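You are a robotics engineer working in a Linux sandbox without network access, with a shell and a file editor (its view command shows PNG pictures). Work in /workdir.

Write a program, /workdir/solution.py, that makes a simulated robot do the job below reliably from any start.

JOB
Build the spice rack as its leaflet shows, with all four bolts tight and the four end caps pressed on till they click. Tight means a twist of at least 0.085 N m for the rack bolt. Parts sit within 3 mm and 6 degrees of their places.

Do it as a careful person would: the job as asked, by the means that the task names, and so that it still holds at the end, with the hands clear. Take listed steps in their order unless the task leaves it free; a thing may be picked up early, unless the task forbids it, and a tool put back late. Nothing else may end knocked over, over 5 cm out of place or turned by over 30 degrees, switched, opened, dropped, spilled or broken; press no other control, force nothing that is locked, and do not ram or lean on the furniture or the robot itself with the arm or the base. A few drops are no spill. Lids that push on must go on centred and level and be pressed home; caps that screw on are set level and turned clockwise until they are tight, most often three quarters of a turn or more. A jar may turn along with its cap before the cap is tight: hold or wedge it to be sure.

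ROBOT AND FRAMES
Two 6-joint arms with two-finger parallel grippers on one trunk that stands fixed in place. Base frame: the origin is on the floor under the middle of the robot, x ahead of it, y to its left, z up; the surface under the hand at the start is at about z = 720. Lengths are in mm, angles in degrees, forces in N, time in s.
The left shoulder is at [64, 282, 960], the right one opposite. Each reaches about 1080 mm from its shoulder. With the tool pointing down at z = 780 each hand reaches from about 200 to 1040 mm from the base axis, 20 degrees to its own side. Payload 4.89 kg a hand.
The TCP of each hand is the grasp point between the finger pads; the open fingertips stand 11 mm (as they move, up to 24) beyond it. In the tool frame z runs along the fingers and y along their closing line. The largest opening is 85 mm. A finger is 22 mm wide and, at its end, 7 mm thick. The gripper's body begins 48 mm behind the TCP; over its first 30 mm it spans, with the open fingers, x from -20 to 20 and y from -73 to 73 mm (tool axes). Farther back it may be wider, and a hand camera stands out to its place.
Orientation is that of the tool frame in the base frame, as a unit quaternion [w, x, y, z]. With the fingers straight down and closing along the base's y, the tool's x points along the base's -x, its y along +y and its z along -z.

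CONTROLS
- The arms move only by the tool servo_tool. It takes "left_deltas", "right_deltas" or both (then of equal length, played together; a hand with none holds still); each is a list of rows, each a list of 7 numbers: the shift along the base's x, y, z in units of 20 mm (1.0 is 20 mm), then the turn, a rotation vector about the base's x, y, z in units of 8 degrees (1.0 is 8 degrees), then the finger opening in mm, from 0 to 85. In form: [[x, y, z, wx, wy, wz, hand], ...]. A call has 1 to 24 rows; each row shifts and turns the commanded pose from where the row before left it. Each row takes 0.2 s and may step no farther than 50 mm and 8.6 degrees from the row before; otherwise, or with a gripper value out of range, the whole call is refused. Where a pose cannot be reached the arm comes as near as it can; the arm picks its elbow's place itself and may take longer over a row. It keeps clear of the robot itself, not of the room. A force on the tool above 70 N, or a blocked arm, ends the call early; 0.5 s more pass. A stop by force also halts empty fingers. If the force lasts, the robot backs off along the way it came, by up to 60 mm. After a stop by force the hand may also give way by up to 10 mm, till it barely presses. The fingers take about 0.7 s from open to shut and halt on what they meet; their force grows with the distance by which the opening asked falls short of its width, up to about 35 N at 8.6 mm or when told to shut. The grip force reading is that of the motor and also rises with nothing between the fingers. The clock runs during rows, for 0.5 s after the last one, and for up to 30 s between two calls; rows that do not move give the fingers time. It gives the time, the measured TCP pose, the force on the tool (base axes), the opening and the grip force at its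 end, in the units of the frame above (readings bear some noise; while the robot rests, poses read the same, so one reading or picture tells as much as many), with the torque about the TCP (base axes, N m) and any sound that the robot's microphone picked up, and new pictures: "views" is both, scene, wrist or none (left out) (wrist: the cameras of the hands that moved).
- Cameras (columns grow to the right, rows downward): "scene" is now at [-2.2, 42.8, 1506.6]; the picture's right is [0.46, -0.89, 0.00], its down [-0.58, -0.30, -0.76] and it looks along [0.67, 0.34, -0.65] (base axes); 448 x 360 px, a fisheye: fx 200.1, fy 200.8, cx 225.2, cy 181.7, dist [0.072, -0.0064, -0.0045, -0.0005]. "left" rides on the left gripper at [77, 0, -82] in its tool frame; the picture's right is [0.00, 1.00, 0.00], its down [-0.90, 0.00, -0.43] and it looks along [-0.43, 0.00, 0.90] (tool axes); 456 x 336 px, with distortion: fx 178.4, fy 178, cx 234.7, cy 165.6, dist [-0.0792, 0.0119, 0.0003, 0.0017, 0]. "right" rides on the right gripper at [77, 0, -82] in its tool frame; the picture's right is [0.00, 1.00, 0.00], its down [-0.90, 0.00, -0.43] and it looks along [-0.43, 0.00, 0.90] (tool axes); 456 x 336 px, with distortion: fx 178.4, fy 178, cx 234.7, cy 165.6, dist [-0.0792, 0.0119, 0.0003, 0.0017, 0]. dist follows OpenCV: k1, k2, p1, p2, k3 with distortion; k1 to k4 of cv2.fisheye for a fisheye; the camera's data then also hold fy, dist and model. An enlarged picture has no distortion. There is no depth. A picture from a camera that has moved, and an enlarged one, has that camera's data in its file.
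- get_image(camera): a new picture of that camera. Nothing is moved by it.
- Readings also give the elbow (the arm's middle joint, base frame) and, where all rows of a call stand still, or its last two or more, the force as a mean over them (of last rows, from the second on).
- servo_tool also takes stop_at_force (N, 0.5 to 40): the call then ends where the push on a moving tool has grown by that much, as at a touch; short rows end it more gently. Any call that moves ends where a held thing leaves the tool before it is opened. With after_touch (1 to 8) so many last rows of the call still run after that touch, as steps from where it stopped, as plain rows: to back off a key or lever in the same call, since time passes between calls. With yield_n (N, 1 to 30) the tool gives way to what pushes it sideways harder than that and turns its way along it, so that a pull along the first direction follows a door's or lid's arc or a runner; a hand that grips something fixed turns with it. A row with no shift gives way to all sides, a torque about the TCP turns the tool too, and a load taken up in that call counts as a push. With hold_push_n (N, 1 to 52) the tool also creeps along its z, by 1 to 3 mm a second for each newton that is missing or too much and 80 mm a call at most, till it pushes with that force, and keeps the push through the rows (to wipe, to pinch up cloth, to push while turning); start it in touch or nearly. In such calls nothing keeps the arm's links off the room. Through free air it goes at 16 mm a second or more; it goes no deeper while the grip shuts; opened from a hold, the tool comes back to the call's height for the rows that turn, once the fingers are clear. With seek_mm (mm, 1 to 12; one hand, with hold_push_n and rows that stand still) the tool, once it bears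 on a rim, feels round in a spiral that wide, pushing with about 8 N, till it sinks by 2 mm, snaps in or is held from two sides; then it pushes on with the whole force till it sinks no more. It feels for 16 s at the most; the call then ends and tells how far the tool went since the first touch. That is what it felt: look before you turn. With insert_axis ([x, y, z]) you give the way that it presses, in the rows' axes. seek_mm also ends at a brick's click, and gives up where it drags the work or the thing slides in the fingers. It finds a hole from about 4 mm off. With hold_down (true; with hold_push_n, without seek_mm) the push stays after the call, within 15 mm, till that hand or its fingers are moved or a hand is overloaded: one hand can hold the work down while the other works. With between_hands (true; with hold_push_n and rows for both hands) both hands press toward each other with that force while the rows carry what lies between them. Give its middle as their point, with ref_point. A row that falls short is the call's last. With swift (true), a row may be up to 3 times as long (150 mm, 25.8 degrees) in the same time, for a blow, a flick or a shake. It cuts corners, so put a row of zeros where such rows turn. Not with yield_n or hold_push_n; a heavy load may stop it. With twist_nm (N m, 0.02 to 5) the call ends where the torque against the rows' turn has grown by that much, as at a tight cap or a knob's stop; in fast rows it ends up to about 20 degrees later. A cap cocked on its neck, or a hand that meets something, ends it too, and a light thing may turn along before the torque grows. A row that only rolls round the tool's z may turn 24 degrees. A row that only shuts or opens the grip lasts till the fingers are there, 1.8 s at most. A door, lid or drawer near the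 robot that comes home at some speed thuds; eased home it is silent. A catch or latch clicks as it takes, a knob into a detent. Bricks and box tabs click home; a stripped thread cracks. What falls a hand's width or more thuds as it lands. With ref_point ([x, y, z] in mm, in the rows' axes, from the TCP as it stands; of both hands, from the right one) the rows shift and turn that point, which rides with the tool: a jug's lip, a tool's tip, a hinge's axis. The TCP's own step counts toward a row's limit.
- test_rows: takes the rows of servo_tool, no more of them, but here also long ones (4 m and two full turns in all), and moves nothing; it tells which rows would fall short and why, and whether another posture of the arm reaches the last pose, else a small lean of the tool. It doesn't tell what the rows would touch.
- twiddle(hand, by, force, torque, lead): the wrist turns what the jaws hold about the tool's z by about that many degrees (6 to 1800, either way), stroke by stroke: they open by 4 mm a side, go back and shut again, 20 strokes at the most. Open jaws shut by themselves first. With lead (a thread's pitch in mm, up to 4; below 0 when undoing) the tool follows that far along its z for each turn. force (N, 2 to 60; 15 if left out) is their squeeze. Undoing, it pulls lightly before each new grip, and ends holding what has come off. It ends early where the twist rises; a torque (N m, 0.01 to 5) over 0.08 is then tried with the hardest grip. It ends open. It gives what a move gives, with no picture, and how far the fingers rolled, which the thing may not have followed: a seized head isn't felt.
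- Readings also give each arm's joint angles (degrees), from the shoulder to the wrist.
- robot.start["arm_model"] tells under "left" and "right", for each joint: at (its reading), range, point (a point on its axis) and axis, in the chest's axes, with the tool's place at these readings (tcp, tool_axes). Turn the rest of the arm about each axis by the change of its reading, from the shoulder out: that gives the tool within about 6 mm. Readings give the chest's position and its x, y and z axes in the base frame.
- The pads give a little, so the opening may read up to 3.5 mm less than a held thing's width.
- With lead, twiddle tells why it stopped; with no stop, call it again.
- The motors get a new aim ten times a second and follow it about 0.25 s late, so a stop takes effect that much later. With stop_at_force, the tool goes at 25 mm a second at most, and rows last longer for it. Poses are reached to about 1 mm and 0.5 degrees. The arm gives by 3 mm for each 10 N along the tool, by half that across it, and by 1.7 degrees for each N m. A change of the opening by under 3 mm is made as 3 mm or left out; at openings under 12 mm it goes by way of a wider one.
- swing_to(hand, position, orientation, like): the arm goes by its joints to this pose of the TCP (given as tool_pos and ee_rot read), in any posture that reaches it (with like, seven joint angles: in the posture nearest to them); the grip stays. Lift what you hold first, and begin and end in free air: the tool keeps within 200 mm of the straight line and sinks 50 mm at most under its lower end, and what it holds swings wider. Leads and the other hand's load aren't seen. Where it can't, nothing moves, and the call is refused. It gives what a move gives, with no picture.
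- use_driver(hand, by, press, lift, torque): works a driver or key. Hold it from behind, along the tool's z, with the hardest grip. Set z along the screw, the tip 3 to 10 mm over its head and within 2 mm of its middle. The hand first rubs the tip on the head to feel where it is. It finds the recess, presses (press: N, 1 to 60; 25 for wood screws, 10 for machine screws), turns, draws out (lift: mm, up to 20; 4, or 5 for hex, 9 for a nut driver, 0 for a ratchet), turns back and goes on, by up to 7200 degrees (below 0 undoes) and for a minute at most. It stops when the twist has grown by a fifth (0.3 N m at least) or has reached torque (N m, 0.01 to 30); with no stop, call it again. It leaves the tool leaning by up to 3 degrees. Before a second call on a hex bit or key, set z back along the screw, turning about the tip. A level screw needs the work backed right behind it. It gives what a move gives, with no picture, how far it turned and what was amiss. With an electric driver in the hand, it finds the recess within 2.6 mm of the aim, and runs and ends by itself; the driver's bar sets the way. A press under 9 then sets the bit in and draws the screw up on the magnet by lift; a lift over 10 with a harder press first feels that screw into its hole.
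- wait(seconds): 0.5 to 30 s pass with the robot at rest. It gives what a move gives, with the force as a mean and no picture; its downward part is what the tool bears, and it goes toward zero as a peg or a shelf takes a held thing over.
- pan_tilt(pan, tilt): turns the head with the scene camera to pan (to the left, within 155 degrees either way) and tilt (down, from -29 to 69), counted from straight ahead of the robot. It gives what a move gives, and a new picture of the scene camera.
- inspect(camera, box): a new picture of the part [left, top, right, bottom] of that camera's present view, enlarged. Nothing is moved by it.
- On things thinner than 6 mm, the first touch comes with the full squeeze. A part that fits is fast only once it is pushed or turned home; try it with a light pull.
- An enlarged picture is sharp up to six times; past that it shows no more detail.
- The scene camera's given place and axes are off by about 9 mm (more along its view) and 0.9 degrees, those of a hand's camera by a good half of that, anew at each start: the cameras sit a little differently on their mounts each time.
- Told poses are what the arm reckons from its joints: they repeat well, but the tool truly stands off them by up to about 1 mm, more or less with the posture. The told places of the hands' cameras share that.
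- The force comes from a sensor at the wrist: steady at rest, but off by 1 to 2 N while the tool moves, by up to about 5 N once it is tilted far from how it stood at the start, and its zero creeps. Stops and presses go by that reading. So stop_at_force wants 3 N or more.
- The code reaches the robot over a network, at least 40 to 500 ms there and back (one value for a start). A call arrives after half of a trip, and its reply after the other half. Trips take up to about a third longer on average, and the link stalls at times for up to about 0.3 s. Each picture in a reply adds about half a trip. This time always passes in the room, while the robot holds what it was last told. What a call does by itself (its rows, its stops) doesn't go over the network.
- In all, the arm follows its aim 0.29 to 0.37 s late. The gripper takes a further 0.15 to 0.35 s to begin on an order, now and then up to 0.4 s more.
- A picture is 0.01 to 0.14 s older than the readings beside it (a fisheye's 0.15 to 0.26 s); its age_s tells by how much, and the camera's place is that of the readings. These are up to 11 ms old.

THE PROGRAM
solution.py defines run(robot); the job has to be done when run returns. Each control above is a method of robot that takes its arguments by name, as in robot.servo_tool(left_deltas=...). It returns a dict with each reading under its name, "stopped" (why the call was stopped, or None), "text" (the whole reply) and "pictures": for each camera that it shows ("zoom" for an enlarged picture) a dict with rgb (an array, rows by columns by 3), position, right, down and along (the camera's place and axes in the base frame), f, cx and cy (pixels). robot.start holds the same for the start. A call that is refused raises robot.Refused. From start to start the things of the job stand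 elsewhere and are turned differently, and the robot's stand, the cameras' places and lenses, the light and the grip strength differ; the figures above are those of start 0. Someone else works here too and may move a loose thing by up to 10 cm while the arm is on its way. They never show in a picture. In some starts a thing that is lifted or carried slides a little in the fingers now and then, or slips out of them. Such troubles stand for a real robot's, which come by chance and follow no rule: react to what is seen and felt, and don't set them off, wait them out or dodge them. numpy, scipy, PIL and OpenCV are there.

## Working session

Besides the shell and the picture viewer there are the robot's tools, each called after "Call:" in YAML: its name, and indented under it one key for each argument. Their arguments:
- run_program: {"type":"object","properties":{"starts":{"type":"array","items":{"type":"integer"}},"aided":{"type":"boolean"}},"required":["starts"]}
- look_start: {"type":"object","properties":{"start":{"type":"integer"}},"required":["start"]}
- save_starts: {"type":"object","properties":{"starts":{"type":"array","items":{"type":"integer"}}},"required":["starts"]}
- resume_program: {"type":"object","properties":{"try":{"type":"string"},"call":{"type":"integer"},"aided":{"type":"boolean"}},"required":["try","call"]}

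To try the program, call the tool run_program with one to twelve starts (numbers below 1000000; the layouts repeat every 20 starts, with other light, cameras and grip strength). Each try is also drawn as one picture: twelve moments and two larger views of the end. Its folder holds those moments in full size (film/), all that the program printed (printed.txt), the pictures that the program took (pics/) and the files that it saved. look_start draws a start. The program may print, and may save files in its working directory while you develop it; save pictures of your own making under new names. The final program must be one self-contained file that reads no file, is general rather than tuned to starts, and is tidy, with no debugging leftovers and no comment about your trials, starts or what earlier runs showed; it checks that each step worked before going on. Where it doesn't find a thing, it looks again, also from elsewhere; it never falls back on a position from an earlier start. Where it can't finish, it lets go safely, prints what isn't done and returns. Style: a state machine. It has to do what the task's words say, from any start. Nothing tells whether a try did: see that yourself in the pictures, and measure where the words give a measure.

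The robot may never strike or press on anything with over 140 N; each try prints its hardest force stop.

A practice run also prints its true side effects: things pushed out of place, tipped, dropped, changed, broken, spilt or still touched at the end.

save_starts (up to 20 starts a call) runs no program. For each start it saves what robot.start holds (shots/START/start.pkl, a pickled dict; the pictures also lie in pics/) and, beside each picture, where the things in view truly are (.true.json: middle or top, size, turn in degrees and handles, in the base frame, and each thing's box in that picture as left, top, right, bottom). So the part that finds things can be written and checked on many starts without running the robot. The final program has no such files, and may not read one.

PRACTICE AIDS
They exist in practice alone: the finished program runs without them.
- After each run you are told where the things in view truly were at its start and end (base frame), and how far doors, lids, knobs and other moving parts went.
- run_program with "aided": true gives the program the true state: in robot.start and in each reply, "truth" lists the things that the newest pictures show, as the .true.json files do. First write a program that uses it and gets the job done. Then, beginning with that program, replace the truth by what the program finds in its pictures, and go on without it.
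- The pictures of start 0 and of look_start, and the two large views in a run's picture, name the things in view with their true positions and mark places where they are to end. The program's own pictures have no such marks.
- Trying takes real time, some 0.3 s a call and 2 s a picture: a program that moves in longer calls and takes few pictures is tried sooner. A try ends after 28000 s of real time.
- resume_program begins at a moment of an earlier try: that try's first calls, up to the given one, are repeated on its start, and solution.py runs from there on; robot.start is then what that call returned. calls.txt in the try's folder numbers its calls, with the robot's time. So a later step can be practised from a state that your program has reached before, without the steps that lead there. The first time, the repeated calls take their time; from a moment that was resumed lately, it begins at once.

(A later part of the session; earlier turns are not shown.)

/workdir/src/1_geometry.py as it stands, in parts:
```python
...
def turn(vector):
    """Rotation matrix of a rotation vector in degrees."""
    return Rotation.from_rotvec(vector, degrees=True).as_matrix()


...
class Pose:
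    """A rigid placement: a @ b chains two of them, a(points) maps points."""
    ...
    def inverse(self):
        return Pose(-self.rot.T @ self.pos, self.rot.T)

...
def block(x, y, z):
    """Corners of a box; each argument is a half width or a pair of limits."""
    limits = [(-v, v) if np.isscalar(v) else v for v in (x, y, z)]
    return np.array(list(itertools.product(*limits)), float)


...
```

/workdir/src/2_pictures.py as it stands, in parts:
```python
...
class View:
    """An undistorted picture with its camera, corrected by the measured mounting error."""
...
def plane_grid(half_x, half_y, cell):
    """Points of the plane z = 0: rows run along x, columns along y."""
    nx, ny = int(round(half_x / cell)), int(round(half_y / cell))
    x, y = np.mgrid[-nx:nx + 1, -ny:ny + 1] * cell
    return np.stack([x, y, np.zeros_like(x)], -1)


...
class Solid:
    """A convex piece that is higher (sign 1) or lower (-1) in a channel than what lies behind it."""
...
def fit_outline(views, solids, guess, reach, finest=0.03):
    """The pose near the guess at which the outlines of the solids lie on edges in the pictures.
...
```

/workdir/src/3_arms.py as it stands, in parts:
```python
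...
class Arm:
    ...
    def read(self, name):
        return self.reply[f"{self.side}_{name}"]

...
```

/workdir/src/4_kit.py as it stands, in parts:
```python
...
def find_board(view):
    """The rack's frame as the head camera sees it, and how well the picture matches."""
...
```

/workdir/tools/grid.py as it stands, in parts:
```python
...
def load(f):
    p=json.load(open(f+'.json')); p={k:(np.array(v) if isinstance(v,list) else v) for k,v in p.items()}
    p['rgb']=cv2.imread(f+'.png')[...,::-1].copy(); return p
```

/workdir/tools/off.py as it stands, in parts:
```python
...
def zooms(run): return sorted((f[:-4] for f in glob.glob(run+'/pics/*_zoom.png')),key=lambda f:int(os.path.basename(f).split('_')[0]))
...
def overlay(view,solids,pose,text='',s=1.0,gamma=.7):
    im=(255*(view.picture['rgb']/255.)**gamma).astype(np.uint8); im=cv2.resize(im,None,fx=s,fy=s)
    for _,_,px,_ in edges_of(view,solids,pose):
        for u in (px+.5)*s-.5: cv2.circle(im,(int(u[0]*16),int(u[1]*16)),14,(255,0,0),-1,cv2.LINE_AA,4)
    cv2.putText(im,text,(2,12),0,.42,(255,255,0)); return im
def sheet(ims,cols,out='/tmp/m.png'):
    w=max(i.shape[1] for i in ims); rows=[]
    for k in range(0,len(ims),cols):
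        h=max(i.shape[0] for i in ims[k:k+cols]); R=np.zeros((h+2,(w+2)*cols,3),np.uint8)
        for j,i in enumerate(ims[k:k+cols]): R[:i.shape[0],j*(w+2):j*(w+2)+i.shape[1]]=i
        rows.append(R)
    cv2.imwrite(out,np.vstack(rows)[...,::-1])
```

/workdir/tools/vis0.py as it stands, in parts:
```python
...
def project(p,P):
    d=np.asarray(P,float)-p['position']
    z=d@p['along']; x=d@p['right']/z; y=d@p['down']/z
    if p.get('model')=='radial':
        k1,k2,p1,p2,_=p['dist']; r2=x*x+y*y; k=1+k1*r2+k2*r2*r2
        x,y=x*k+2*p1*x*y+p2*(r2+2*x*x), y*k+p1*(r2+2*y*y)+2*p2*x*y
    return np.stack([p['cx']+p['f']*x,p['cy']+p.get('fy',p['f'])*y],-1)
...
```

```bash
cd /workdir && python3 tools/raw.py 3 0.6 041_start10:42,43,119,123 041_start18:38,39,40 041_start13:90,91 2>&1 | tail -3; cat tools/raw.py; ls runs/041_start10/film
```

```text
#!/usr/bin/env python3
"""raw.py cols scale run:pic,pic ..."""
exec(open('/workdir/tools/off.py').read())
ims=[]
for a in sys.argv[3:]:
    r,ps=a.split(':'); z=zooms(glob.glob('/workdir/runs/'+r+'*')[0])
    for p in map(int,ps.split(',')): ims.append(overlay(View(load(z[p-1]),735.),[],None,'%s p%d'%(r[-2:],p),float(sys.argv[2])))
sheet(ims,int(sys.argv[1]))
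00_0s.png
01_51s.png
02_94s.png
03_161s.png
04_358s.png
05_554s.png
06_857s.png
07_1206s.png
08_1536s.png
09_1947s.png
10_2331s.png
11_2791s.png
```

View /tmp/m.png

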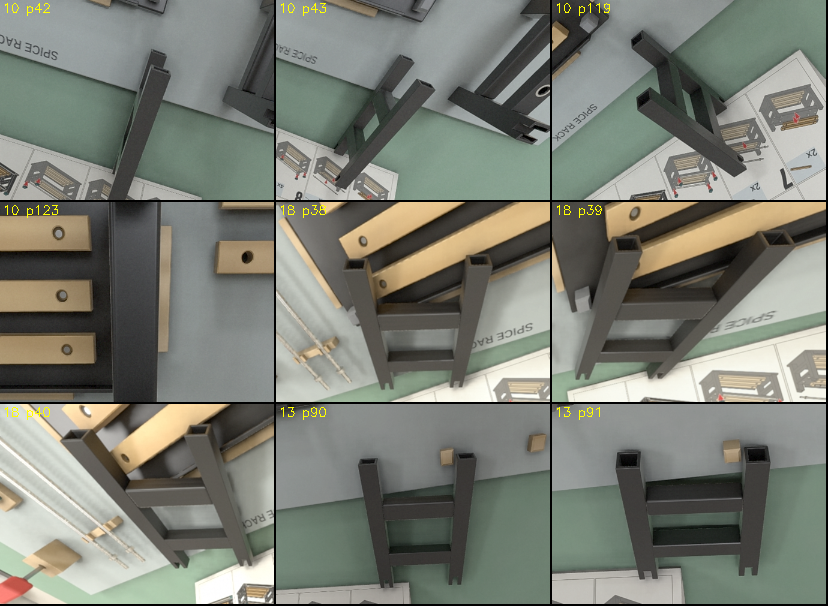

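```bash
cd /workdir && ls shots | head -30 | tr '\n' ' '; python3 - <<'EOF'
import json,glob,numpy as np
for s in range(20):
    fs=glob.glob(f'shots/{s}/pics/*scene*.true.json')
    if not fs: continue
    d=json.load(open(fs[0]))
    L=d if isinstance(d,list) else d.get('things',d)
    if s==0: print([t['name'] for t in L]); print([t for t in L if 'leaflet' in t['name'] or 'board' in t['name']])
    b=[t for t in L if 'base' in t['name']]; l=[t for t in L if 'leaflet' in t['name']]
    print(s, b and b[0]['centre'], l and (l[0].get('centre'), l[0].get('size'), l[0].get('yaw')))
EOF
```

```text
0 1 10 11 12 13 14 15 16 17 18 19 2 3 4 5 6 7 8 9 ['bamboo slat', 'bamboo slat', 'bamboo slat', 'bamboo slat', 'bamboo slat', 'side frame', 'guard rod', 'side frame', 'guard rod', 'upper shelf', 'end cap', 'end cap', 'end cap', 'end cap', 'red hex key', 'spice rack base']
[]
0 [710.0, 80.0, 750.0] []
1 [] []
2 [] []
3 [] []
4 [] []
5 [] []
6 [] []
7 [] []
8 [660.0, 80.0, 750.0] []
9 [] []
10 [] []
11 [760.0, 30.0, 750.0] []
12 [710.0, 30.0, 750.0] []
13 [] []
14 [710.0, 130.0, 750.0] []
15 [760.0, 80.0, 750.0] []
16 [] []
17 [] []
18 [810.0, -20.0, 750.0] []
19 [760.0, -20.0, 750.0] []
```

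View /workdir/runs/041_start18/film.png

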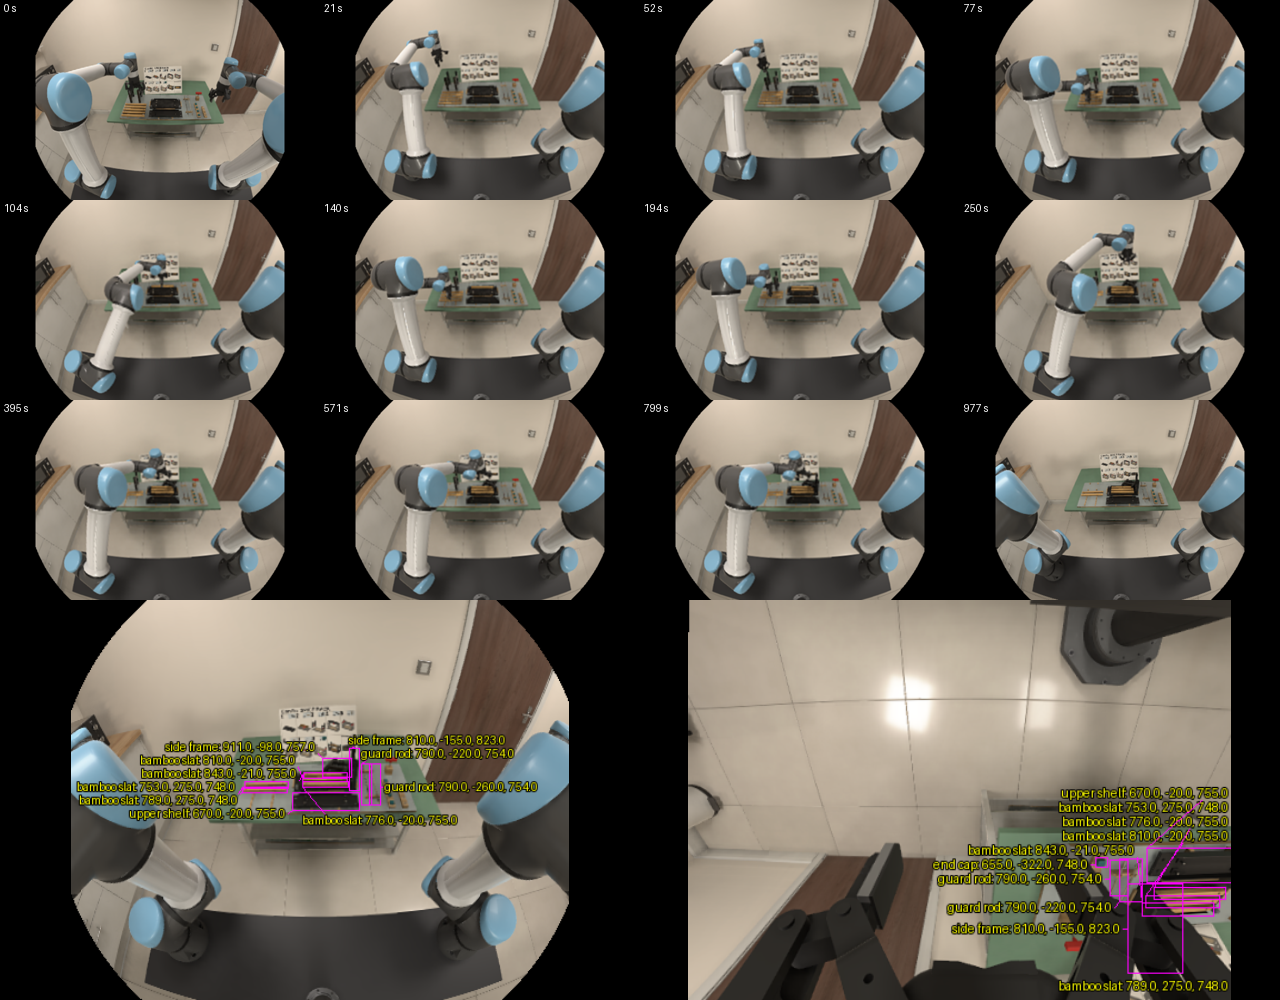

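```bash
cd /workdir && cat tools/off.py; cat src/2_pictures.py
```

```text
"""offline helpers"""
import json,glob,pickle,sys,os
for f in ('1_geometry','2_pictures','3_arms','4_kit','5_bench','6_job'): exec(open('/workdir/src/%s.py'%f).read())
np.set_printoptions(precision=2,suppress=True,linewidth=200)
KINDS={k.name:k for k in (SLAT,FRAME,SHELF,BOLT,ROD,CAP)}
def load(f):
    p=json.load(open(f+'.json')); p={k:(np.array(v) if isinstance(v,list) else v) for k,v in p.items()}
    p['rgb']=cv2.imread(f+'.png')[...,::-1].copy(); return p
def zooms(run): return sorted((f[:-4] for f in glob.glob(run+'/pics/*_zoom.png')),key=lambda f:int(os.path.basename(f).split('_')[0]))
def recs(run):
    z=zooms(run); out=pickle.load(open(run+'/rec.pkl','rb'))
    for r in out:
        if 'pic' in r: r['pics']=[r['pic']]; r['cams']=[r['cam']]
        r['files']=[z[p-1] for p in r['pics']]; r['run']=run
    return out
def views_of(r):
    out=[]
    for f,c in zip(r['files'],r['cams']):
        v=View(load(f),735.); v.camera=Pose(*c); out.append(v)
    return out
def solids_of(r):
    k=KINDS[r['kind']]; return k.on_rack if r.get('rest') is None else k.rests[r['rest']].outline
def overlay(view,solids,pose,text='',s=1.0,gamma=.7):
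    im=(255*(view.picture['rgb']/255.)**gamma).astype(np.uint8); im=cv2.resize(im,None,fx=s,fy=s)
    for _,_,px,_ in edges_of(view,solids,pose):
        for u in (px+.5)*s-.5: cv2.circle(im,(int(u[0]*16),int(u[1]*16)),14,(255,0,0),-1,cv2.LINE_AA,4)
    cv2.putText(im,text,(2,12),0,.42,(255,255,0)); return im
def sheet(ims,cols,out='/tmp/m.png'):
    w=max(i.shape[1] for i in ims); rows=[]
    for k in range(0,len(ims),cols):
        h=max(i.shape[0] for i in ims[k:k+cols]); R=np.zeros((h+2,(w+2)*cols,3),np.uint8)
        for j,i in enumerate(ims[k:k+cols]): R[:i.shape[0],j*(w+2):j*(w+2)+i.shape[1]]=i
        rows.append(R)
    cv2.imwrite(out,np.vstack(rows)[...,::-1])
# ---------------------------------------------------------------- pictures

# For a channel: which percentile over the board gives its bare tone, and by how much a part is higher than that.
TONES = {"dark": (5, 0.24), "wood": (50, 0.15), "teal": (50, 0.15)}


def camera_pose(picture):
    return Pose(picture["position"], np.stack([picture[k] for k in ("right", "down", "along")], 1))


class View:
    """An undistorted picture with its camera, corrected by the measured mounting error."""

    def __init__(self, picture, level, mount=np.zeros(6), fingers=()):
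        self.picture, self.fingers = picture, fingers
        self.camera = camera_pose(picture).shifted(z=-level) @ nudge(mount)
        self.f = picture["f"]
        self.centre = np.array([picture["cx"], picture["cy"]]) - 0.5
        self.size = np.array(picture["rgb"].shape[1::-1])
        self.channels = {}
        self.scale = 1.0  # pixels a mm

    def project(self, points):
        local = (np.asarray(points, float) - self.camera.pos) @ self.camera.rot
        return self.centre + self.f * local[..., :2] / np.maximum(local[..., 2:], 1.0)

    def on_level(self, pixels, z):
        """Where the rays of these pixels meet the level z."""
        flat = (np.asarray(pixels, float) - self.centre) / self.f
        rays = np.concatenate([flat, np.ones_like(flat[..., :1])], -1) @ self.camera.rot.T
        return self.camera.pos + rays * ((z - self.camera.pos[2]) / rays[..., 2:])

    def shows(self, points, margin=4):
        pixels = self.project(points)
        return np.all((pixels > margin) & (pixels < self.size - 1 - margin), -1)

    def channel(self, name):
        """One number a pixel that is high on light, dark, wooden, teal or glinting things."""
        if not self.channels:
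            r, g, b = np.moveaxis(np.sqrt(self.picture["rgb"].astype(np.float32) + 8) / 16, 2, 0)
            light = (r + g + b) / 3
            glints = cv2.GaussianBlur(np.abs(light - cv2.GaussianBlur(light, (0, 0), 2)), (0, 0), 1.5)
            self.channels = {"light": light, "dark": -light, "wood": 2 * (r - b), "teal": g + b - 2 * r,
                             "glint": 4 * glints}
        return self.channels[name]

    def discount(self, name, scenery, ground, tones, middle):
        """Blank out a channel on the known things that are high in it, and mark what else stands out as "new".

        scenery holds the corners and the channel of each known piece, from low to high. tones holds the channels of
        the bare board, and is renewed where points of the ground show. middle is the place that is looked at.
        """
        self.scale = self.f / np.linalg.norm(middle - self.camera.pos)
        alike, hidden = np.zeros((2, *self.size[::-1]), np.uint8)
        for corners, look in [*scenery, *((finger, name) for finger in self.fingers)]:
            hull = cv2.convexHull(np.int32(self.project(corners).round()))
            cv2.fillConvexPoly(alike, hull, int(look in (name, "print")))
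            cv2.fillConvexPoly(hidden, hull, 1)
        columns, rows = np.int32(self.project(ground[self.shows(ground)])).T
        bare = hidden[rows, columns] == 0
        if bare.sum() > 30:
            for key, (percent, _) in TONES.items():
                tones[key] = np.percentile(self.channel(key)[rows, columns][bare], percent)
        if name == "glint":
            excess = (self.steel(tones) - 0.035) / 0.07
        else:
            excess = (self.channel(name) - tones[name] - TONES[name][1]) / 0.06
        known = self.morph(alike, cv2.MORPH_DILATE, 4) > 0
        self.channels["new"] = np.pad((np.clip(excess, -1, 1) * ~known)[1:-1, 1:-1], 1)
        self.channel(name)[known] = np.nan

    def morph(self, image, operation, size):
        side = 2 * round(size * self.scale / 2) + 1
        return cv2.morphologyEx(image, operation, np.ones((side, side)))

    def steel(self, tones):
        """High on narrow grey things that glint or lie on wood."""
        light, wood, teal = (cv2.GaussianBlur(self.channel(name), (0, 0), 0.8) for name in ("light", "wood", "teal"))
        ridges = self.morph(light, cv2.MORPH_CLOSE, 7) - self.morph(light, cv2.MORPH_OPEN, 7)
        grey = (wood < tones["wood"] + 0.22) & (teal < tones["teal"] + 0.18) & (light > 0.5)
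        on_wood = self.morph(wood, cv2.MORPH_BLACKHAT, 11)
        return self.morph(grey * np.maximum(ridges, 0.6 * on_wood), cv2.MORPH_OPEN, 1.5)

    def at(self, name, pixels):
        return cv2.remap(self.channel(name), pixels.astype(np.float32), None, cv2.INTER_LINEAR,
                         borderMode=cv2.BORDER_REPLICATE)

    def sample(self, name, points):
        """The channel at these points; its median where they are out of the picture."""
        return np.where(self.shows(points, 0), self.at(name, self.project(points)), np.median(self.channel(name)))


def plane_grid(half_x, half_y, cell):
    """Points of the plane z = 0: rows run along x, columns along y."""
    nx, ny = int(round(half_x / cell)), int(round(half_y / cell))
    x, y = np.mgrid[-nx:nx + 1, -ny:ny + 1] * cell
    return np.stack([x, y, np.zeros_like(x)], -1)


def likeness(image, pattern, window, floor=0.02):
    """Correlation (-1 to 1) of a pattern within its window, damped where the image is flat."""
    weight = (window / window.sum()).astype(np.float32)
    pattern = pattern - (pattern * weight).sum()
    pattern = (pattern * weight / math.sqrt((pattern ** 2 * weight).sum())).astype(np.float32)
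    image = image - image.mean()
    mean = cv2.matchTemplate(image, weight, cv2.TM_CCORR)
    spread = cv2.matchTemplate(image * image, weight, cv2.TM_CCORR) - mean ** 2
    return cv2.matchTemplate(image, pattern, cv2.TM_CCORR) / np.sqrt(np.maximum(spread, 0) + floor ** 2)


def peak(scores):
    """Offset of the highest score from the middle, in cells, and the score."""
    index = np.array(np.unravel_index(scores.argmax(), scores.shape))
    offset = index - (np.array(scores.shape) - 1) / 2
    for axis, step in enumerate(np.eye(2, dtype=int)):
        if 0 < index[axis] < scores.shape[axis] - 1:
            low, top, high = (scores[tuple(index + k * step)] for k in (-1, 0, 1))
            offset[axis] += (low - high) / min(2 * (low - 2 * top + high), -1e-9)
    return offset, float(scores.max())


class Solid:
    """A convex piece that is higher (sign 1) or lower (-1) in a channel than what lies behind it."""

    def __init__(self, corners, channel, sign=1):
        self.corners, self.channel, self.sign = np.array(corners, float), channel, sign

    def like(self, other):
        return (self.channel, self.sign) == (other.channel, other.sign)

    def outline(self, view, pose):
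        """Points of the outline in the piece's frame, their pixels and their inward normals in the picture."""
        pixels = view.project(pose(self.corners))
        starts = cv2.convexHull(pixels.astype(np.float32), returnPoints=False).ravel()
        ends = np.roll(starts, -1)
        sides = self.corners[ends] - self.corners[starts]
        counts = np.clip(np.linalg.norm(sides, axis=1) / 1.2, 1, 28).astype(int)
        side = np.repeat(np.arange(len(sides)), counts)
        shares = np.concatenate([(np.arange(count) + 0.5) / count for count in counts])
        points = self.corners[starts][side] + shares[:, None] * sides[side]
        normals = (pixels[ends] - pixels[starts])[side, ::-1] * (-1, 1)
        return points, view.project(pose(points)), normals / np.linalg.norm(normals, axis=1, keepdims=True)

    def contrast(self, view, pixels, normals, width):
        """The step across the outline at these pixels; on glinting steel any step in colour counts as well."""
        def step(name, offsets=(-1, -0.4, 0.4, 1)):
            return sum(np.sign(offset) / 2 * view.at(name, pixels + offset * width * normals) for offset in offsets)

        if self.channel == "glint":
            return np.hypot(step("light"), step("wood")) + np.maximum(step("glint", (-3, 2)), 0)
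        return self.sign * step(self.channel)


def disc(x, y, z, radius, sign):
    return Solid(circles((radius, z)) + (x, y, 0), "light", sign)


def corners_of(solids):
    return np.concatenate([solid.corners for solid in solids])


def middle_of(solids):
    corners = corners_of(solids)
    return (corners.min(0) + corners.max(0)) / 2


def search_pattern(view, solids, guess, reach, turns):
    """Poses on the guess's level at which the picture is like the solids seen from above, with scores, best first."""
    cell = 0.5 if reach <= 45 else 1.0
    middle = guess(middle_of(solids))
    pieces = [(guess(solid.corners) - middle) / cell for solid in solids]
    span = np.linalg.norm(np.concatenate(pieces)[:, :2], axis=1).max()
    rim, count, first = round(3.5 / cell), round(reach / cell), solids[0]
    half = math.ceil(span) + rim
    image = first.sign * view.sample(first.channel, middle + plane_grid(half + count, half + count, 1) * cell)
    best, angles = np.full((2, 2 * count + 1, 2 * count + 1), -1.0)
    for angle in np.linspace(-turns, turns, 2 * math.ceil(math.radians(turns) * span / 2) + 1):
        pattern = np.zeros((2 * half + 1, 2 * half + 1), np.uint8)
        for solid, piece in zip(solids, pieces):
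            hull = cv2.convexHull(np.rint((Pose(yaw=angle)(piece)[:, 1::-1] + half) * 16).astype(np.int32))
            cv2.fillConvexPoly(pattern, hull, 255 * solid.like(first), cv2.LINE_8, 4)
        window = cv2.dilate(pattern, cv2.getStructuringElement(cv2.MORPH_ELLIPSE, (2 * rim + 1, 2 * rim + 1)))
        scores = likeness(image, pattern, window > 0)
        angles[scores > best] = angle
        best = np.maximum(best, scores)
    found = []
    for _ in range(6):
        i, j = np.unravel_index(best.argmax(), best.shape)
        pose = guess.turned(middle, (0, 0, angles[i, j])).shifted((i - count) * cell, (j - count) * cell)
        found.append((pose, float(best[i, j])))
        along = pose.rot[1::-1, 0] * max(0.0, span - 50 / cell)
        cv2.line(best, np.int32((j, i) - along), np.int32((j, i) + along), -1.0, round(24 / cell))
    return found


def edges_of(view, solids, pose):
    """For each solid, those points of its outline that the picture shows and no like solid covers."""
    outlines = [solid.outline(view, pose) for solid in solids]
    for solid, (points, pixels, normals) in zip(solids, outlines):
        free = view.shows(pose(points))
        for other, (_, rim, inward) in zip(solids, outlines):
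            if other is not solid and other.like(solid):
                free &= ((pixels - 2 * normals) @ inward.T < (rim * inward).sum(1)).any(1)
        if free.any():
            yield solid, points[free], pixels[free], normals[free]


@dataclass
class Fit:
    pose: Pose
    share: float = 0.0    # of the thing that the pictures bear out
    score: float = 0.0


def fit_outline(views, solids, guess, reach, finest=0.03):
    """The pose near the guess at which the outlines of the solids lie on edges in the pictures.

    reach gives how far to search, for three shifts and three turns in level axes with x along the part,
    or as one length by which any of them may move the outline.
    """
    axes = Pose(guess(middle_of(solids)), yaw=guess.heading)
    local = axes.inverse() @ guess
    levers = [np.linalg.norm(np.delete(local(corners_of(solids)), k, 1), axis=1).max() for k in range(3)]
    unit = np.r_[1, 1, 1, np.degrees(1 / np.array(levers))]
    reach = reach * unit if np.isscalar(reach) else np.array(reach, float)
    free = np.flatnonzero(reach)
    unit, reach = unit[free], reach[free]
    values, step, fit = np.zeros(6), 1.2, Fit(guess)
    while np.prod(2 * (counts := np.ceil(reach / unit / step)) + 1) > 9000:
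        step *= 1.15
    while step > finest:
        trials = np.stack(np.meshgrid(*(np.arange(-n, n + 1) for n in counts)), -1).reshape(-1, len(free)) * step * unit
        nudged = [axes @ nudge(values + 0.1 * np.eye(6)[k]) @ local for k in free]
        steps = []
        for view in views:
            for solid, points, pixels, normals in edges_of(view, solids, fit.pose):
                slopes = np.array([view.project(pose(points)) - pixels for pose in nudged]) / 0.1
                scale = view.f / np.linalg.norm(fit.pose(points) - view.camera.pos, axis=1, keepdims=True)
                width = np.maximum(1.3 * max(step, 0.3) * scale, 1.5)
                steps.append(solid.contrast(view, pixels + np.tensordot(trials, slopes, 1), normals, width))
        if not steps:
            return Fit(guess)
        steps = np.concatenate(steps, 1)
        scores = np.arcsinh(np.nan_to_num(steps, nan=0.04) / 0.05).mean(1)
        best = np.argmax(scores - 0.03 * (((values[free] + trials) / reach) ** 2).sum(1))
        values[free] += trials[best]
        share = (steps[best] > 0.03).sum() / max(np.isfinite(steps[best]).sum(), 0.3 * steps.shape[1])
        fit = Fit(axes @ nudge(values) @ local, float(share), float(scores[best]))
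        step, counts = step / 1.7, np.full(len(free), 3 if len(free) < 4 else 2 if len(free) < 6 else 1)
    return fit


def fit_region(views, boxes, core, bounds):
    """Poses, within each of the bounds on place and angles, at which the boxes cover what is new in the pictures.

    The points of the core are to lie on nothing else, and not under the table.
    """
    pixels = [np.argwhere(view.channel("new") > 0.5)[:, ::-1] for view in views]
    eyes = np.concatenate([np.tile(view.camera.pos, (len(new), 1)) for view, new in zip(views, pixels)])
    ends = np.concatenate([view.on_level(new, 0) for view, new in zip(views, pixels)])
    near = np.linalg.norm(ends[:, :2] - np.mean(bounds[0][:2], 1), axis=1) < 330
    chosen = np.random.default_rng(0).permutation(np.flatnonzero(near))[:150]
    eyes, rays = eyes[chosen], ends[chosen] - eyes[chosen]

    def newness(rots, places):
        return np.array([view.at("new", view.project(core @ rots.transpose(0, 2, 1) + places)) for view in views])

    def cost(values):
        rots, places = angles_turn(values[3:].T), values[:3].T[:, None]
        starts, rates = ((eyes - places) @ rots).T, 1 / (rays @ rots).T
        covered = False
        for box in boxes:
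            a, b = ((corner[:, None, None] - starts) * rates for corner in (box[0], box[-1]))
            covered |= np.minimum(a, b).max(0) < np.maximum(a, b).min(0)
        new, lowest = newness(rots, places), (rots[:, 2] @ core.T).min(1) + values[2]
        return -covered.mean(0) - np.minimum(new, 0.3 * new).mean((0, 2)) - 0.01 * np.minimum(lowest, 0)

    for seed, limits in enumerate(4 * bounds if len(chosen) == 150 else ()):
        best = differential_evolution(cost, limits, maxiter=120, tol=0.003, seed=seed, polish=False,
                                      updating="deferred", vectorized=True)
        pose = Pose(best.x[:3], angles_turn(best.x[3:]))
        shares = (newness(pose.rot[None], pose.pos).mean((1, 2)) + 1) / 2
        yield Fit(pose, float(np.sort(shares)[-2:].mean()), -best.fun)


def find_blobs(views, middle, reach, size, allowed):
    """Allowed points round the middle at which most pictures show something new of this size, clearest first."""
    spacing = 4 if reach > 20 else 1
    flat = plane_grid(reach, reach, spacing).reshape(-1, 1, 3)
    grid = middle + flat + np.arange(-min(reach, 30), min(2 * reach, 170), spacing)[:, None] * (0, 0, 1)
    votes = []
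    for view in views:
        view.channels["blobs"] = cv2.GaussianBlur(np.maximum(view.channel("new"), 0), (0, 0), 0.3 * size * view.scale)
        votes.append(view.at("blobs", view.project(grid)) * view.shows(grid))
    scores = (np.sort(votes, 0)[-3:].min(0) + np.mean(votes, 0)).ravel() / 2
    points = grid.reshape(-1, 3)[np.argsort(-scores)[:(scores > 0.25).sum()]]
    points = points[allowed(points)]
    while len(points):
        yield points[0]
        points = points[np.linalg.norm((points - points[0]) * (1, 1, 0.4), axis=1) > 1.5 * size]


class Spot:
    """A round mark: between two radii it is higher (sign 1) or lower (-1) in a channel than around."""

    def __init__(self, channel, sign, inner, outer, window):
        self.channel, self.sign = channel, sign
        self.inner, self.outer, self.window = inner, outer, window

    def solids(self, marks):
        edges = [(self.outer, self.sign), (self.inner, -self.sign)]
        return [Solid(circles((radius, 0)) + mark, self.channel, sign)
                for mark in marks for radius, sign in edges if radius]

    def find(self, view, pose, reach):
        """The mark's middle, within reach of the pose in its xy plane, or None."""
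        if not view.shows(pose(plane_grid(self.outer, self.outer, self.outer))).all():
            return None
        cell = 0.25
        radius = np.linalg.norm(plane_grid(self.window, self.window, cell), axis=-1)
        pattern = np.clip((self.outer - radius) / cell + 0.5, 0, 1)
        if self.inner:
            pattern *= np.clip((radius - self.inner) / cell + 0.5, 0, 1)
        image = view.sample(self.channel, pose(plane_grid(reach + self.window, reach + self.window, cell)))
        offset, score = peak(likeness(image, self.sign * pattern, radius <= self.window))
        if score < 0.55 or np.abs(offset).max() * cell > reach - 0.2:
            return None
        return pose([*offset * cell, 0])

    def sightings(self, view, marks, pose, reach=2.0):
        """Pairs of a mark and where it is seen, for the marks that are seen."""
        seen = [(mark, self.find(view, pose @ Pose(mark), reach)) for mark in marks]
        return [(np.array(mark, float), point) for mark, point in seen if point is not None]


def fit_marks(pairs, pose):
    """The pose, shifted and turned on its level, that lays the marks on their sightings, and the mean miss."""
    marks, points = (np.array(side) for side in zip(*pairs))

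    def misses(v):
        return ((pose @ Pose((v[0], v[1], 0), yaw=v[2]))(marks) - points)[:, :2].ravel()

    v = least_squares(lambda v: np.r_[misses(v), 0.01 * v], np.zeros(3), loss="soft_l1", f_scale=0.3).x
    return pose @ Pose((v[0], v[1], 0), yaw=v[2]), float(np.sqrt(np.mean(misses(v) ** 2)))
```

```bash
cd /workdir && cat src/3_arms.py; ls runs | tail -25 | tr '\n' ' '
```

```text
# ---------------------------------------------------------------- arms

class Links:
    """The lengths of an arm, taken from its model, to tell how far it has to stretch."""

    def __init__(self, start, side):
        model = start["arm_model"][side]
        point, axis, tcp = np.array(model["point"]), np.array(model["axis"]), np.array(model["tcp"])
        across = axis[1]

        def in_plane(v):
            return float(np.linalg.norm(v - across * (v @ across)))

        self.shoulder = point[0] + start["chest position"]
        self.span = in_plane(point[3] - point[1]) + in_plane(point[4] - point[3])
        self.offset = float((point[5] - point[0]) @ across)
        self.wrist = abs(float((tcp - point[5]) @ axis[5]))
        self.hand = abs(float((tcp - point[5]) @ axis[6]))

    def wrist_joints(self, pose):
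        """The middles of the three wrist joints at this tool pose, from the hand back."""
        centre = pose((0, 0, -self.hand))
        x, y, _ = centre - self.shoulder
        pan = math.atan2(y, x) - math.asin(self.offset / max(math.hypot(x, y), abs(self.offset)))
        across = np.array([-math.sin(pan), math.cos(pan), 0])
        x, y, z = pose.rot[:, 2]
        forward = np.array([-z * across[1], z * across[0], x * across[1] - y * across[0]])
        bend = centre - self.wrist * forward / np.linalg.norm(forward)
        return np.array([centre, bend, bend - self.offset * across])

    def roll(self, pose):
        """The turn of the last joint at this tool pose, when it is reached from yaw 0."""
        centre, bend, _ = self.wrist_joints(pose)
        x, y, _ = (bend - centre) @ pose.rot
        return wrap(pose.yaw - math.degrees(math.atan2(y, x))) - pose.yaw

    def slack(self, pose):
        """How many mm the arm could stretch beyond this tool pose."""
        return self.span - float(np.linalg.norm(self.wrist_joints(pose)[-1] - self.shoulder))


@functools.cache
def hand_points(opening):
    """Points on the outside of the hand in the tool frame; those behind the fingers stand off a little."""
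    half = opening / 2
    back, along_x, along_y = np.array([
        (0, 11, half + 7), (7, 11, half + 7), (8, 11, half + 13.5), (38, 11, half + 13.5), (45, 16, half + 30),
        (65, 23, 50 + opening / 4), (95, 26, 71 + opening / 10), (115, 34, 71), (135, 46, 51), (220, 55, 55)]).T
    points = []
    for depth in (0, 4, 7, *range(8, 220, 6)):
        x, y = np.interp(depth, back, along_x), np.interp(depth, back, along_y)
        z = tip_reach(opening) - depth
        across = np.linspace(half if depth < 45 else 0, y, 3 if depth < 45 else 7)
        for side in (-1, 1):
            points += [(u, side * y, z) for u in np.linspace(-x, x, 5)]
            points += [(u, side * v, z) for u in (-x, x) for v in across[:-1]]
    camera, connector = lattice(block((30, 105), 28, (-112, -68)), 14), lattice(block((-60, -30), 20, (-128, -80)), 10)
    return np.concatenate([points, camera, connector])


class Arm:
    """One arm with its gripper and camera. Heights count from the kit's board, as this arm feels it."""

    def __init__(self, robot, side):
        self.robot, self.side = robot, side
        self.reply = robot.start
        self.links = Links(robot.start, side)
        self.lens = robot.start["pictures"][side]
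        self.level = BOARD_HEIGHT
        self.mount = np.zeros(6)
        self.calibrated = False
        self.tones = {"dark": -0.82, "wood": 0.0, "teal": 0.0}  # of the bare board in this camera
        self.clicks = 0
        self.camera = self.pose.inverse() @ camera_pose(self.lens).shifted(z=-self.level)
        self.aim = self.pose
        self.grip = min(85.0, self.read("opening"))

    def read(self, name):
        return self.reply[f"{self.side}_{name}"]

    @property
    def pose(self):
        w, x, y, z = self.read("ee_rot")
        return Pose(self.read("tool_pos"), Rotation.from_quat([x, y, z, w]).as_matrix()).shifted(z=-self.level)

    def slack(self, pose):
        return self.links.slack(pose.shifted(z=self.level))

    def wrist_joints(self, pose):
        return self.links.wrist_joints(pose.shifted(z=self.level)) - (0, 0, self.level)

    def outward(self, point):
        way = (point - self.links.shoulder) * (1, 1, 0)
        return way / np.linalg.norm(way)

    def leaning(self, pose, pivot, slack=20.0):
        """The pose, leant about the pivot as far as the arm needs to reach it."""
        axis = np.cross(self.outward(pose.pos), (0, 0, 1))
        for angle in range(0, 41, 2):
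            leant = pose.turned(pivot, axis * angle)
            if self.slack(leant) >= slack:
                return leant
        raise OutOfReach(f"the {self.side} arm does not reach {np.round(pose.pos)}")

    def drawn_in(self, pose):
        """The pose, drawn toward the shoulder as far as the arm needs to reach it."""
        for length in range(0, 400, 4):
            nearer = pose.shifted(*-length * self.outward(pose.pos))
            if self.slack(nearer) >= 3:
                return nearer
        raise OutOfReach(f"the {self.side} arm does not reach {np.round(pose.pos)}")

    def play(self, poses, **options):
        """Go through these poses, one a row. Gives the reason of a stop, or None."""
        for first in range(0, len(poses), 24):
            rows = []
            for pose in poses[first:first + 24]:
                rows.append([*(pose.pos - self.aim.pos) / 20, *turn_vector(pose.rot @ self.aim.rot.T) / 8, self.grip])
                self.aim = pose
            self.reply = self.robot.servo_tool(**{f"{self.side}_deltas": np.array(rows).tolist()}, **options)
            self.clicks += bool(re.search("heard:.*(snap|click)", self.reply["text"]))
            if stop := self.reply["stopped"]:
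                self.aim = self.pose
                if "left the tool" in stop:
                    raise Slipped("the part left the fingers")
                return stop
        return None

    def line(self, targets, step):
        """Poses along straight lines; the wrist turns through yaw 0, never through 180."""
        poses, last = [], self.aim
        for target in targets:
            ends = [np.r_[p.pos, p.yaw, turn_vector(hand_at(0, 0, 0, p.yaw).rot.T @ p.rot)] for p in (last, target)]
            change = ends[1] - ends[0]
            turning = abs(change[3]) + np.linalg.norm(change[4:])
            count = max(1, math.ceil(np.linalg.norm(change[:3]) / step), math.ceil(turning / 8))
            for k in range(1, count + 1):
                v = ends[0] + change * k / count
                poses.append(self.drawn_in(Pose(v[:3], hand_at(0, 0, 0, v[3]).rot @ turn(v[4:]))))
            last = target
        return poses

    def move(self, *targets, step=40.0):
        """A move through free air."""
        for _ in range(2):
            poses = self.line(targets, step)
            if stop := self.play(poses + poses[-1:]):
                raise Trouble(f"a move was cut short: {stop}")
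            if np.linalg.norm(self.pose.pos - targets[-1].pos) < 3:
                return
            self.aim, targets = self.pose, targets[-1:]
        raise OutOfReach(f"the {self.side} arm did not get to {np.round(targets[-1].pos)}")

    def travel(self, target, height):
        """Up to the height, across and down to the target."""
        above = [self.drawn_in(p.at_height(height)) for p in (self.aim, target) if p.pos[2] < height - 1]
        self.move(*above, target)

    def settle(self, target, within=0.4, lever=0.0):
        """Come down to the target anew till the readings agree; the arm ignores very small orders."""
        trim = np.zeros(3)
        for _ in range(4):
            miss = (target.pos - self.pose.pos) * (1, 1, 0)
            twist = math.radians(abs(wrap(target.yaw - self.pose.yaw)))
            if np.linalg.norm(miss) <= within and twist * lever <= 1.3 * within:
                break
            trim += 0.5 * miss
            aim = target.shifted(*trim)
            self.move(Pose(aim.pos + (0, 0, 3), turn([0, 0, 1.2 if lever else 0]) @ aim.rot), aim)

        self.grip = opening
        self.play([self.aim])
        return self.read("opening")

    def feel_down(self, z, force=4.0, step=1.5, way=np.array([0, 0, 1])):
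        """Go slowly down to this height; true if something pushed back by that force on the way."""
        end = self.aim.shifted(*way * (z - self.aim.pos[2]) / way[2])
        return self.play(self.line([end], step), stop_at_force=force) is not None

    def twiddle(self, **options):
        self.reply = self.robot.twiddle(hand=self.side, **options)
        self.aim, self.grip = self.pose, min(85.0, self.read("opening"))
        return self.reply

    def look(self, points, margin):
        """An enlarged picture of the region around these points."""
        around = np.reshape(points, (-1, 1, 3)) + plane_grid(margin, margin, margin).reshape(-1, 3)
        local = (self.pose @ self.camera @ nudge(self.mount)).inverse()(around.reshape(-1, 3))
        flat = np.clip(local[:, :2] / np.maximum(local[:, 2:], 1.0), -1.6, 1.6)
        r2, (k1, k2) = (flat ** 2).sum(1, keepdims=True), self.lens["dist"][:2]
        pixels = (self.lens["cx"], self.lens["cy"]) + self.lens["f"] * flat * (1 + k1 * r2 + k2 * r2 ** 2)
        size = np.array(self.lens["rgb"].shape[1::-1])
        low, high = np.clip(pixels.min(0), 0, size), np.clip(pixels.max(0), 0, size)
        extent = size * np.clip(((high - low) / size).max(), 1 / 6, 1)
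        low = np.clip((low + high - extent) / 2, 0, size - extent)
        box = [int(round(v)) for v in (*low, *(low + extent))]
        hand = hand_points(round(self.read("opening")))
        fingers = [self.pose(hand[(side * hand[:, 1] > 5) & (hand[:, 2] > -50)]) for side in (-1, 1)]
        return View(self.robot.inspect(camera=self.side, box=box)["pictures"]["zoom"], self.level, self.mount, fingers)


036_start17 037_start1 037_start12 037_start14 037_start5 038_start7 039_start100 039_start101 039_start102 039_start104 039_start107 039_start109 039_start111 039_start113 039_start116 039_start118 040_start109 041_start0 041_start10 041_start13 041_start15 041_start18 041_start3 041_start4 041_start7 
```

```bash
cd /workdir && cat > /tmp/lf.py <<'EOF'
exec(open('/workdir/tools/off.py').read())
ims=[]
for run in sorted(glob.glob('/workdir/runs/039*')+glob.glob('/workdir/runs/041*')):
    z=zooms(run)
    if not z: continue
    v=View(load(z[0]),735.)
    pose,score=find_board(v)
    g=pose(plane_grid(330,560,2.5)+(130,0,-15))
    im=cv2.remap(v.picture['rgb'],v.project(g).astype(np.float32),None,cv2.INTER_LINEAR)[::-1,::-1].copy()
    for x in (148,200): 
        r=int((130+330-x)/2.5); im[r,::4]=(255,0,0)
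    for y in (-370,-200,0,200,370):
        c=int((560-y)/2.5); im[::4,c]=(255,0,0)
    cv2.putText(im,run[-8:]+str(pose.pos[:2].round()),(2,12),0,.42,(0,0,255)); ims.append(im)
print(len(ims)); sheet(ims,3)
EOF
python3 /tmp/lf.py
```

```text
8
```

View /tmp/m.png

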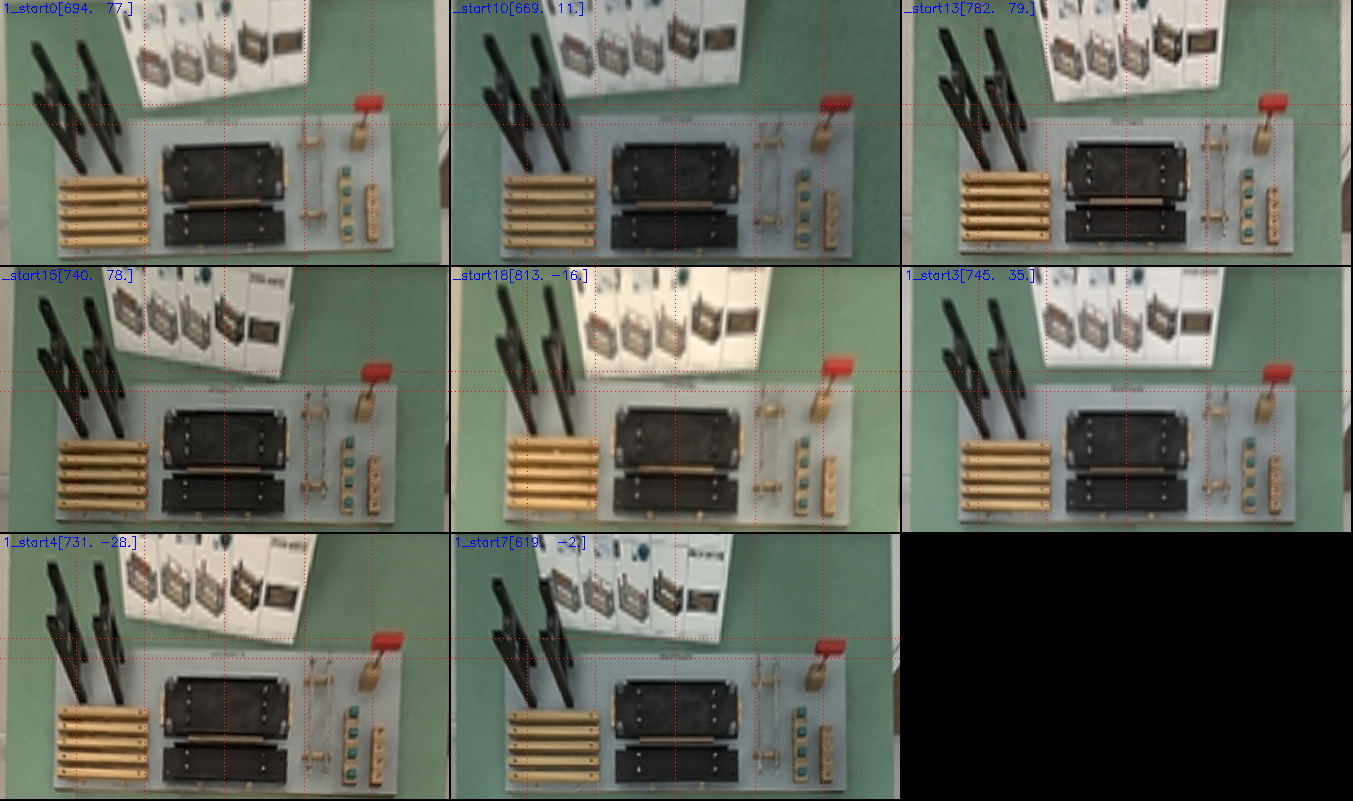

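```bash
cd /workdir && cat src/1_geometry.py | sed -n 20,168p; cat > /tmp/lf2.py <<'EOF'
exec(open('/workdir/tools/off.py').read())
ims=[]
for run in sorted(glob.glob('/workdir/runs/041*')):
    z=zooms(run)
    v=View(load(z[0]),735.)
    pose,score=find_board(v)
    best=None
    for lean in range(30,81,5):
        S=[Solid(Pose(rot=turn([0,-lean,0]))(block((0,297),210,0.5)),"light")]
        f=fit_outline([v],S,pose@Pose((220,40,-15)),(60,110,0,0,0,14),0.6)
        if best is None or f.score>best[0].score: best=(f,S,lean)
    f,S,lean=best
    r=pose.inverse()@f.pose
    print(run[-8:],lean,r.pos,'%.1f'%r.yaw,'%.2f %.2f'%(f.score,f.share))
    ims.append(overlay(v,S,f.pose,run[-8:],1.0,1))
sheet(ims,3)
EOF
python3 /tmp/lf2.py
```

```text
BOARD_HEIGHT = 735.0


class Trouble(Exception):
    """A step did not work; the text says what was seen or felt."""


class Slipped(Trouble):
    """The thing in the fingers has left them."""


class OutOfReach(Trouble):
    """The arm cannot get to a pose, or has no room there."""


# ---------------------------------------------------------------- geometry

def turn(vector):
    """Rotation matrix of a rotation vector in degrees."""
    return Rotation.from_rotvec(vector, degrees=True).as_matrix()


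def turn_vector(matrix):
    return Rotation.from_matrix(matrix).as_rotvec(degrees=True)


def angles_turn(angles):
    """Rotation matrix of roll, pitch and heading."""
    return Rotation.from_euler("xyz", angles, degrees=True).as_matrix()


def wrap(angle, period=360.0):
    return (angle + period / 2) % period - period / 2


def apart(a, b):
    """Level distance of two points."""
    return math.hypot(a[0] - b[0], a[1] - b[1])


class Pose:
    """A rigid placement: a @ b chains two of them, a(points) maps points."""

    def __init__(self, pos=(0, 0, 0), rot=None, yaw=0.0):
        self.pos = np.array(pos, float)
        self.rot = turn([0, 0, yaw]) if rot is None else np.array(rot, float)

    def __matmul__(self, other):
        return Pose(self(other.pos), self.rot @ other.rot)

    def __call__(self, points):
        return np.asarray(points, float) @ self.rot.T + self.pos

    def inverse(self):
        return Pose(-self.rot.T @ self.pos, self.rot.T)

    def shifted(self, x=0.0, y=0.0, z=0.0):
        """Moved along the base axes."""
        return Pose(self.pos + (x, y, z), self.rot)

    def at_height(self, z):
        return Pose((self.pos[0], self.pos[1], z), self.rot)

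    def turned(self, pivot, vector):
        """Turned about a point by a rotation vector in the base axes."""
        return Pose(pivot, turn(vector)) @ self.shifted(*-np.asarray(pivot))

    def rolled(self, pivot, angle):
        """Turned about its x axis through one of its points, till it has this roll."""
        _, pitch, heading = self.angles
        return Pose(self(pivot), angles_turn([angle, pitch, heading])) @ Pose(-pivot)

    @property
    def angles(self):
        """Roll, pitch and heading."""
        return Rotation.from_matrix(self.rot).as_euler("xyz", degrees=True)

    @property
    def heading(self):
        """Heading of the x axis."""
        return math.degrees(math.atan2(self.rot[1, 0], self.rot[0, 0]))

    @property
    def yaw(self):
        """Heading of the y axis, counted from the base's y."""
        return math.degrees(math.atan2(-self.rot[0, 1], self.rot[1, 1]))

    @property
    def tilt(self):
        """How far the z axis is from pointing straight down."""
        return math.degrees(math.acos(np.clip(-self.rot[2, 2], -1, 1)))


def nudge(values):
    """The small pose of three shifts and three turns."""
    return Pose(values[:3], turn(values[3:]))


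DOWN = Pose(rot=np.diag([-1.0, 1.0, -1.0]))


def hand_at(x, y, z, yaw=0.0):
    """The tool pointing straight down."""
    return Pose((x, y, z), yaw=yaw) @ DOWN


def tips_at(x, y, z, lean=0.0):
    """The tool with its shut fingertips at this point, leaning about the fingers' closing line."""
    return Pose((x, y, z), turn([0, -lean, 0])) @ hand_at(0, 0, tip_reach(0))


def way_out(tool):
    """The steepest way up that keeps to the plane of the finger pads."""
    way = (0, 0, 1) - tool.rot[2, 1] * tool.rot[:, 1]
    return way / np.linalg.norm(way)


def tip_reach(opening):
    """How far the fingertips stand beyond the TCP."""
    return float(np.interp(opening, [0, 20, 40, 60, 75, 85], [24, 24, 22.7, 19.3, 15.2, 11]))


def block(x, y, z):
    """Corners of a box; each argument is a half width or a pair of limits."""
    limits = [(-v, v) if np.isscalar(v) else v for v in (x, y, z)]
    return np.array(list(itertools.product(*limits)), float)


def lattice(box, spacing):
    """Points that fill a box."""
    axes = [np.linspace(low, high, math.ceil((high - low) / spacing) + 1) for low, high in zip(box[0], box[-1])]
    return np.array(list(itertools.product(*axes)))


def circles(*sections):
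    """Corners of a round piece along z, from pairs of radius and height."""
    angles = np.linspace(0, 2 * math.pi, 28, endpoint=False)
    return np.concatenate([np.stack([r * np.cos(angles), r * np.sin(angles), z + 0 * angles], 1) for r, z in sections])


def rounded(half_x, half_y, height, radius):
    """Corners of a box with rounded edges that hangs from z = 0."""
    ball = np.array([v for v in itertools.product((-1, 0, 1), repeat=3) if any(v)], float)
    ball *= radius / np.linalg.norm(ball, axis=1, keepdims=True)
    core = block(half_x - radius, half_y - radius, (radius - height, -radius))
    return (core[:, None] + ball).reshape(-1, 3)


1_start0 60 [226.06  -1.55 -15.  ] 8.6 1.53 0.96
_start10 75 [232.91  56.93 -15.  ] 6.0 1.33 0.82
_start13 55 [232.06 -25.56 -15.  ] 4.8 1.57 0.92
_start15 60 [225.69  67.36 -15.  ] -10.2 1.44 0.92
_start18 70 [204.1   14.82 -15.  ] 2.2 1.19 0.82
1_start3 60 [217.23  -5.75 -15.  ] -0.4 1.59 0.93
1_start4 80 [219.59  37.15 -15.  ] -8.7 1.43 0.75
1_start7 65 [218.2   98.22 -15.  ] -6.7 1.35 0.89
```

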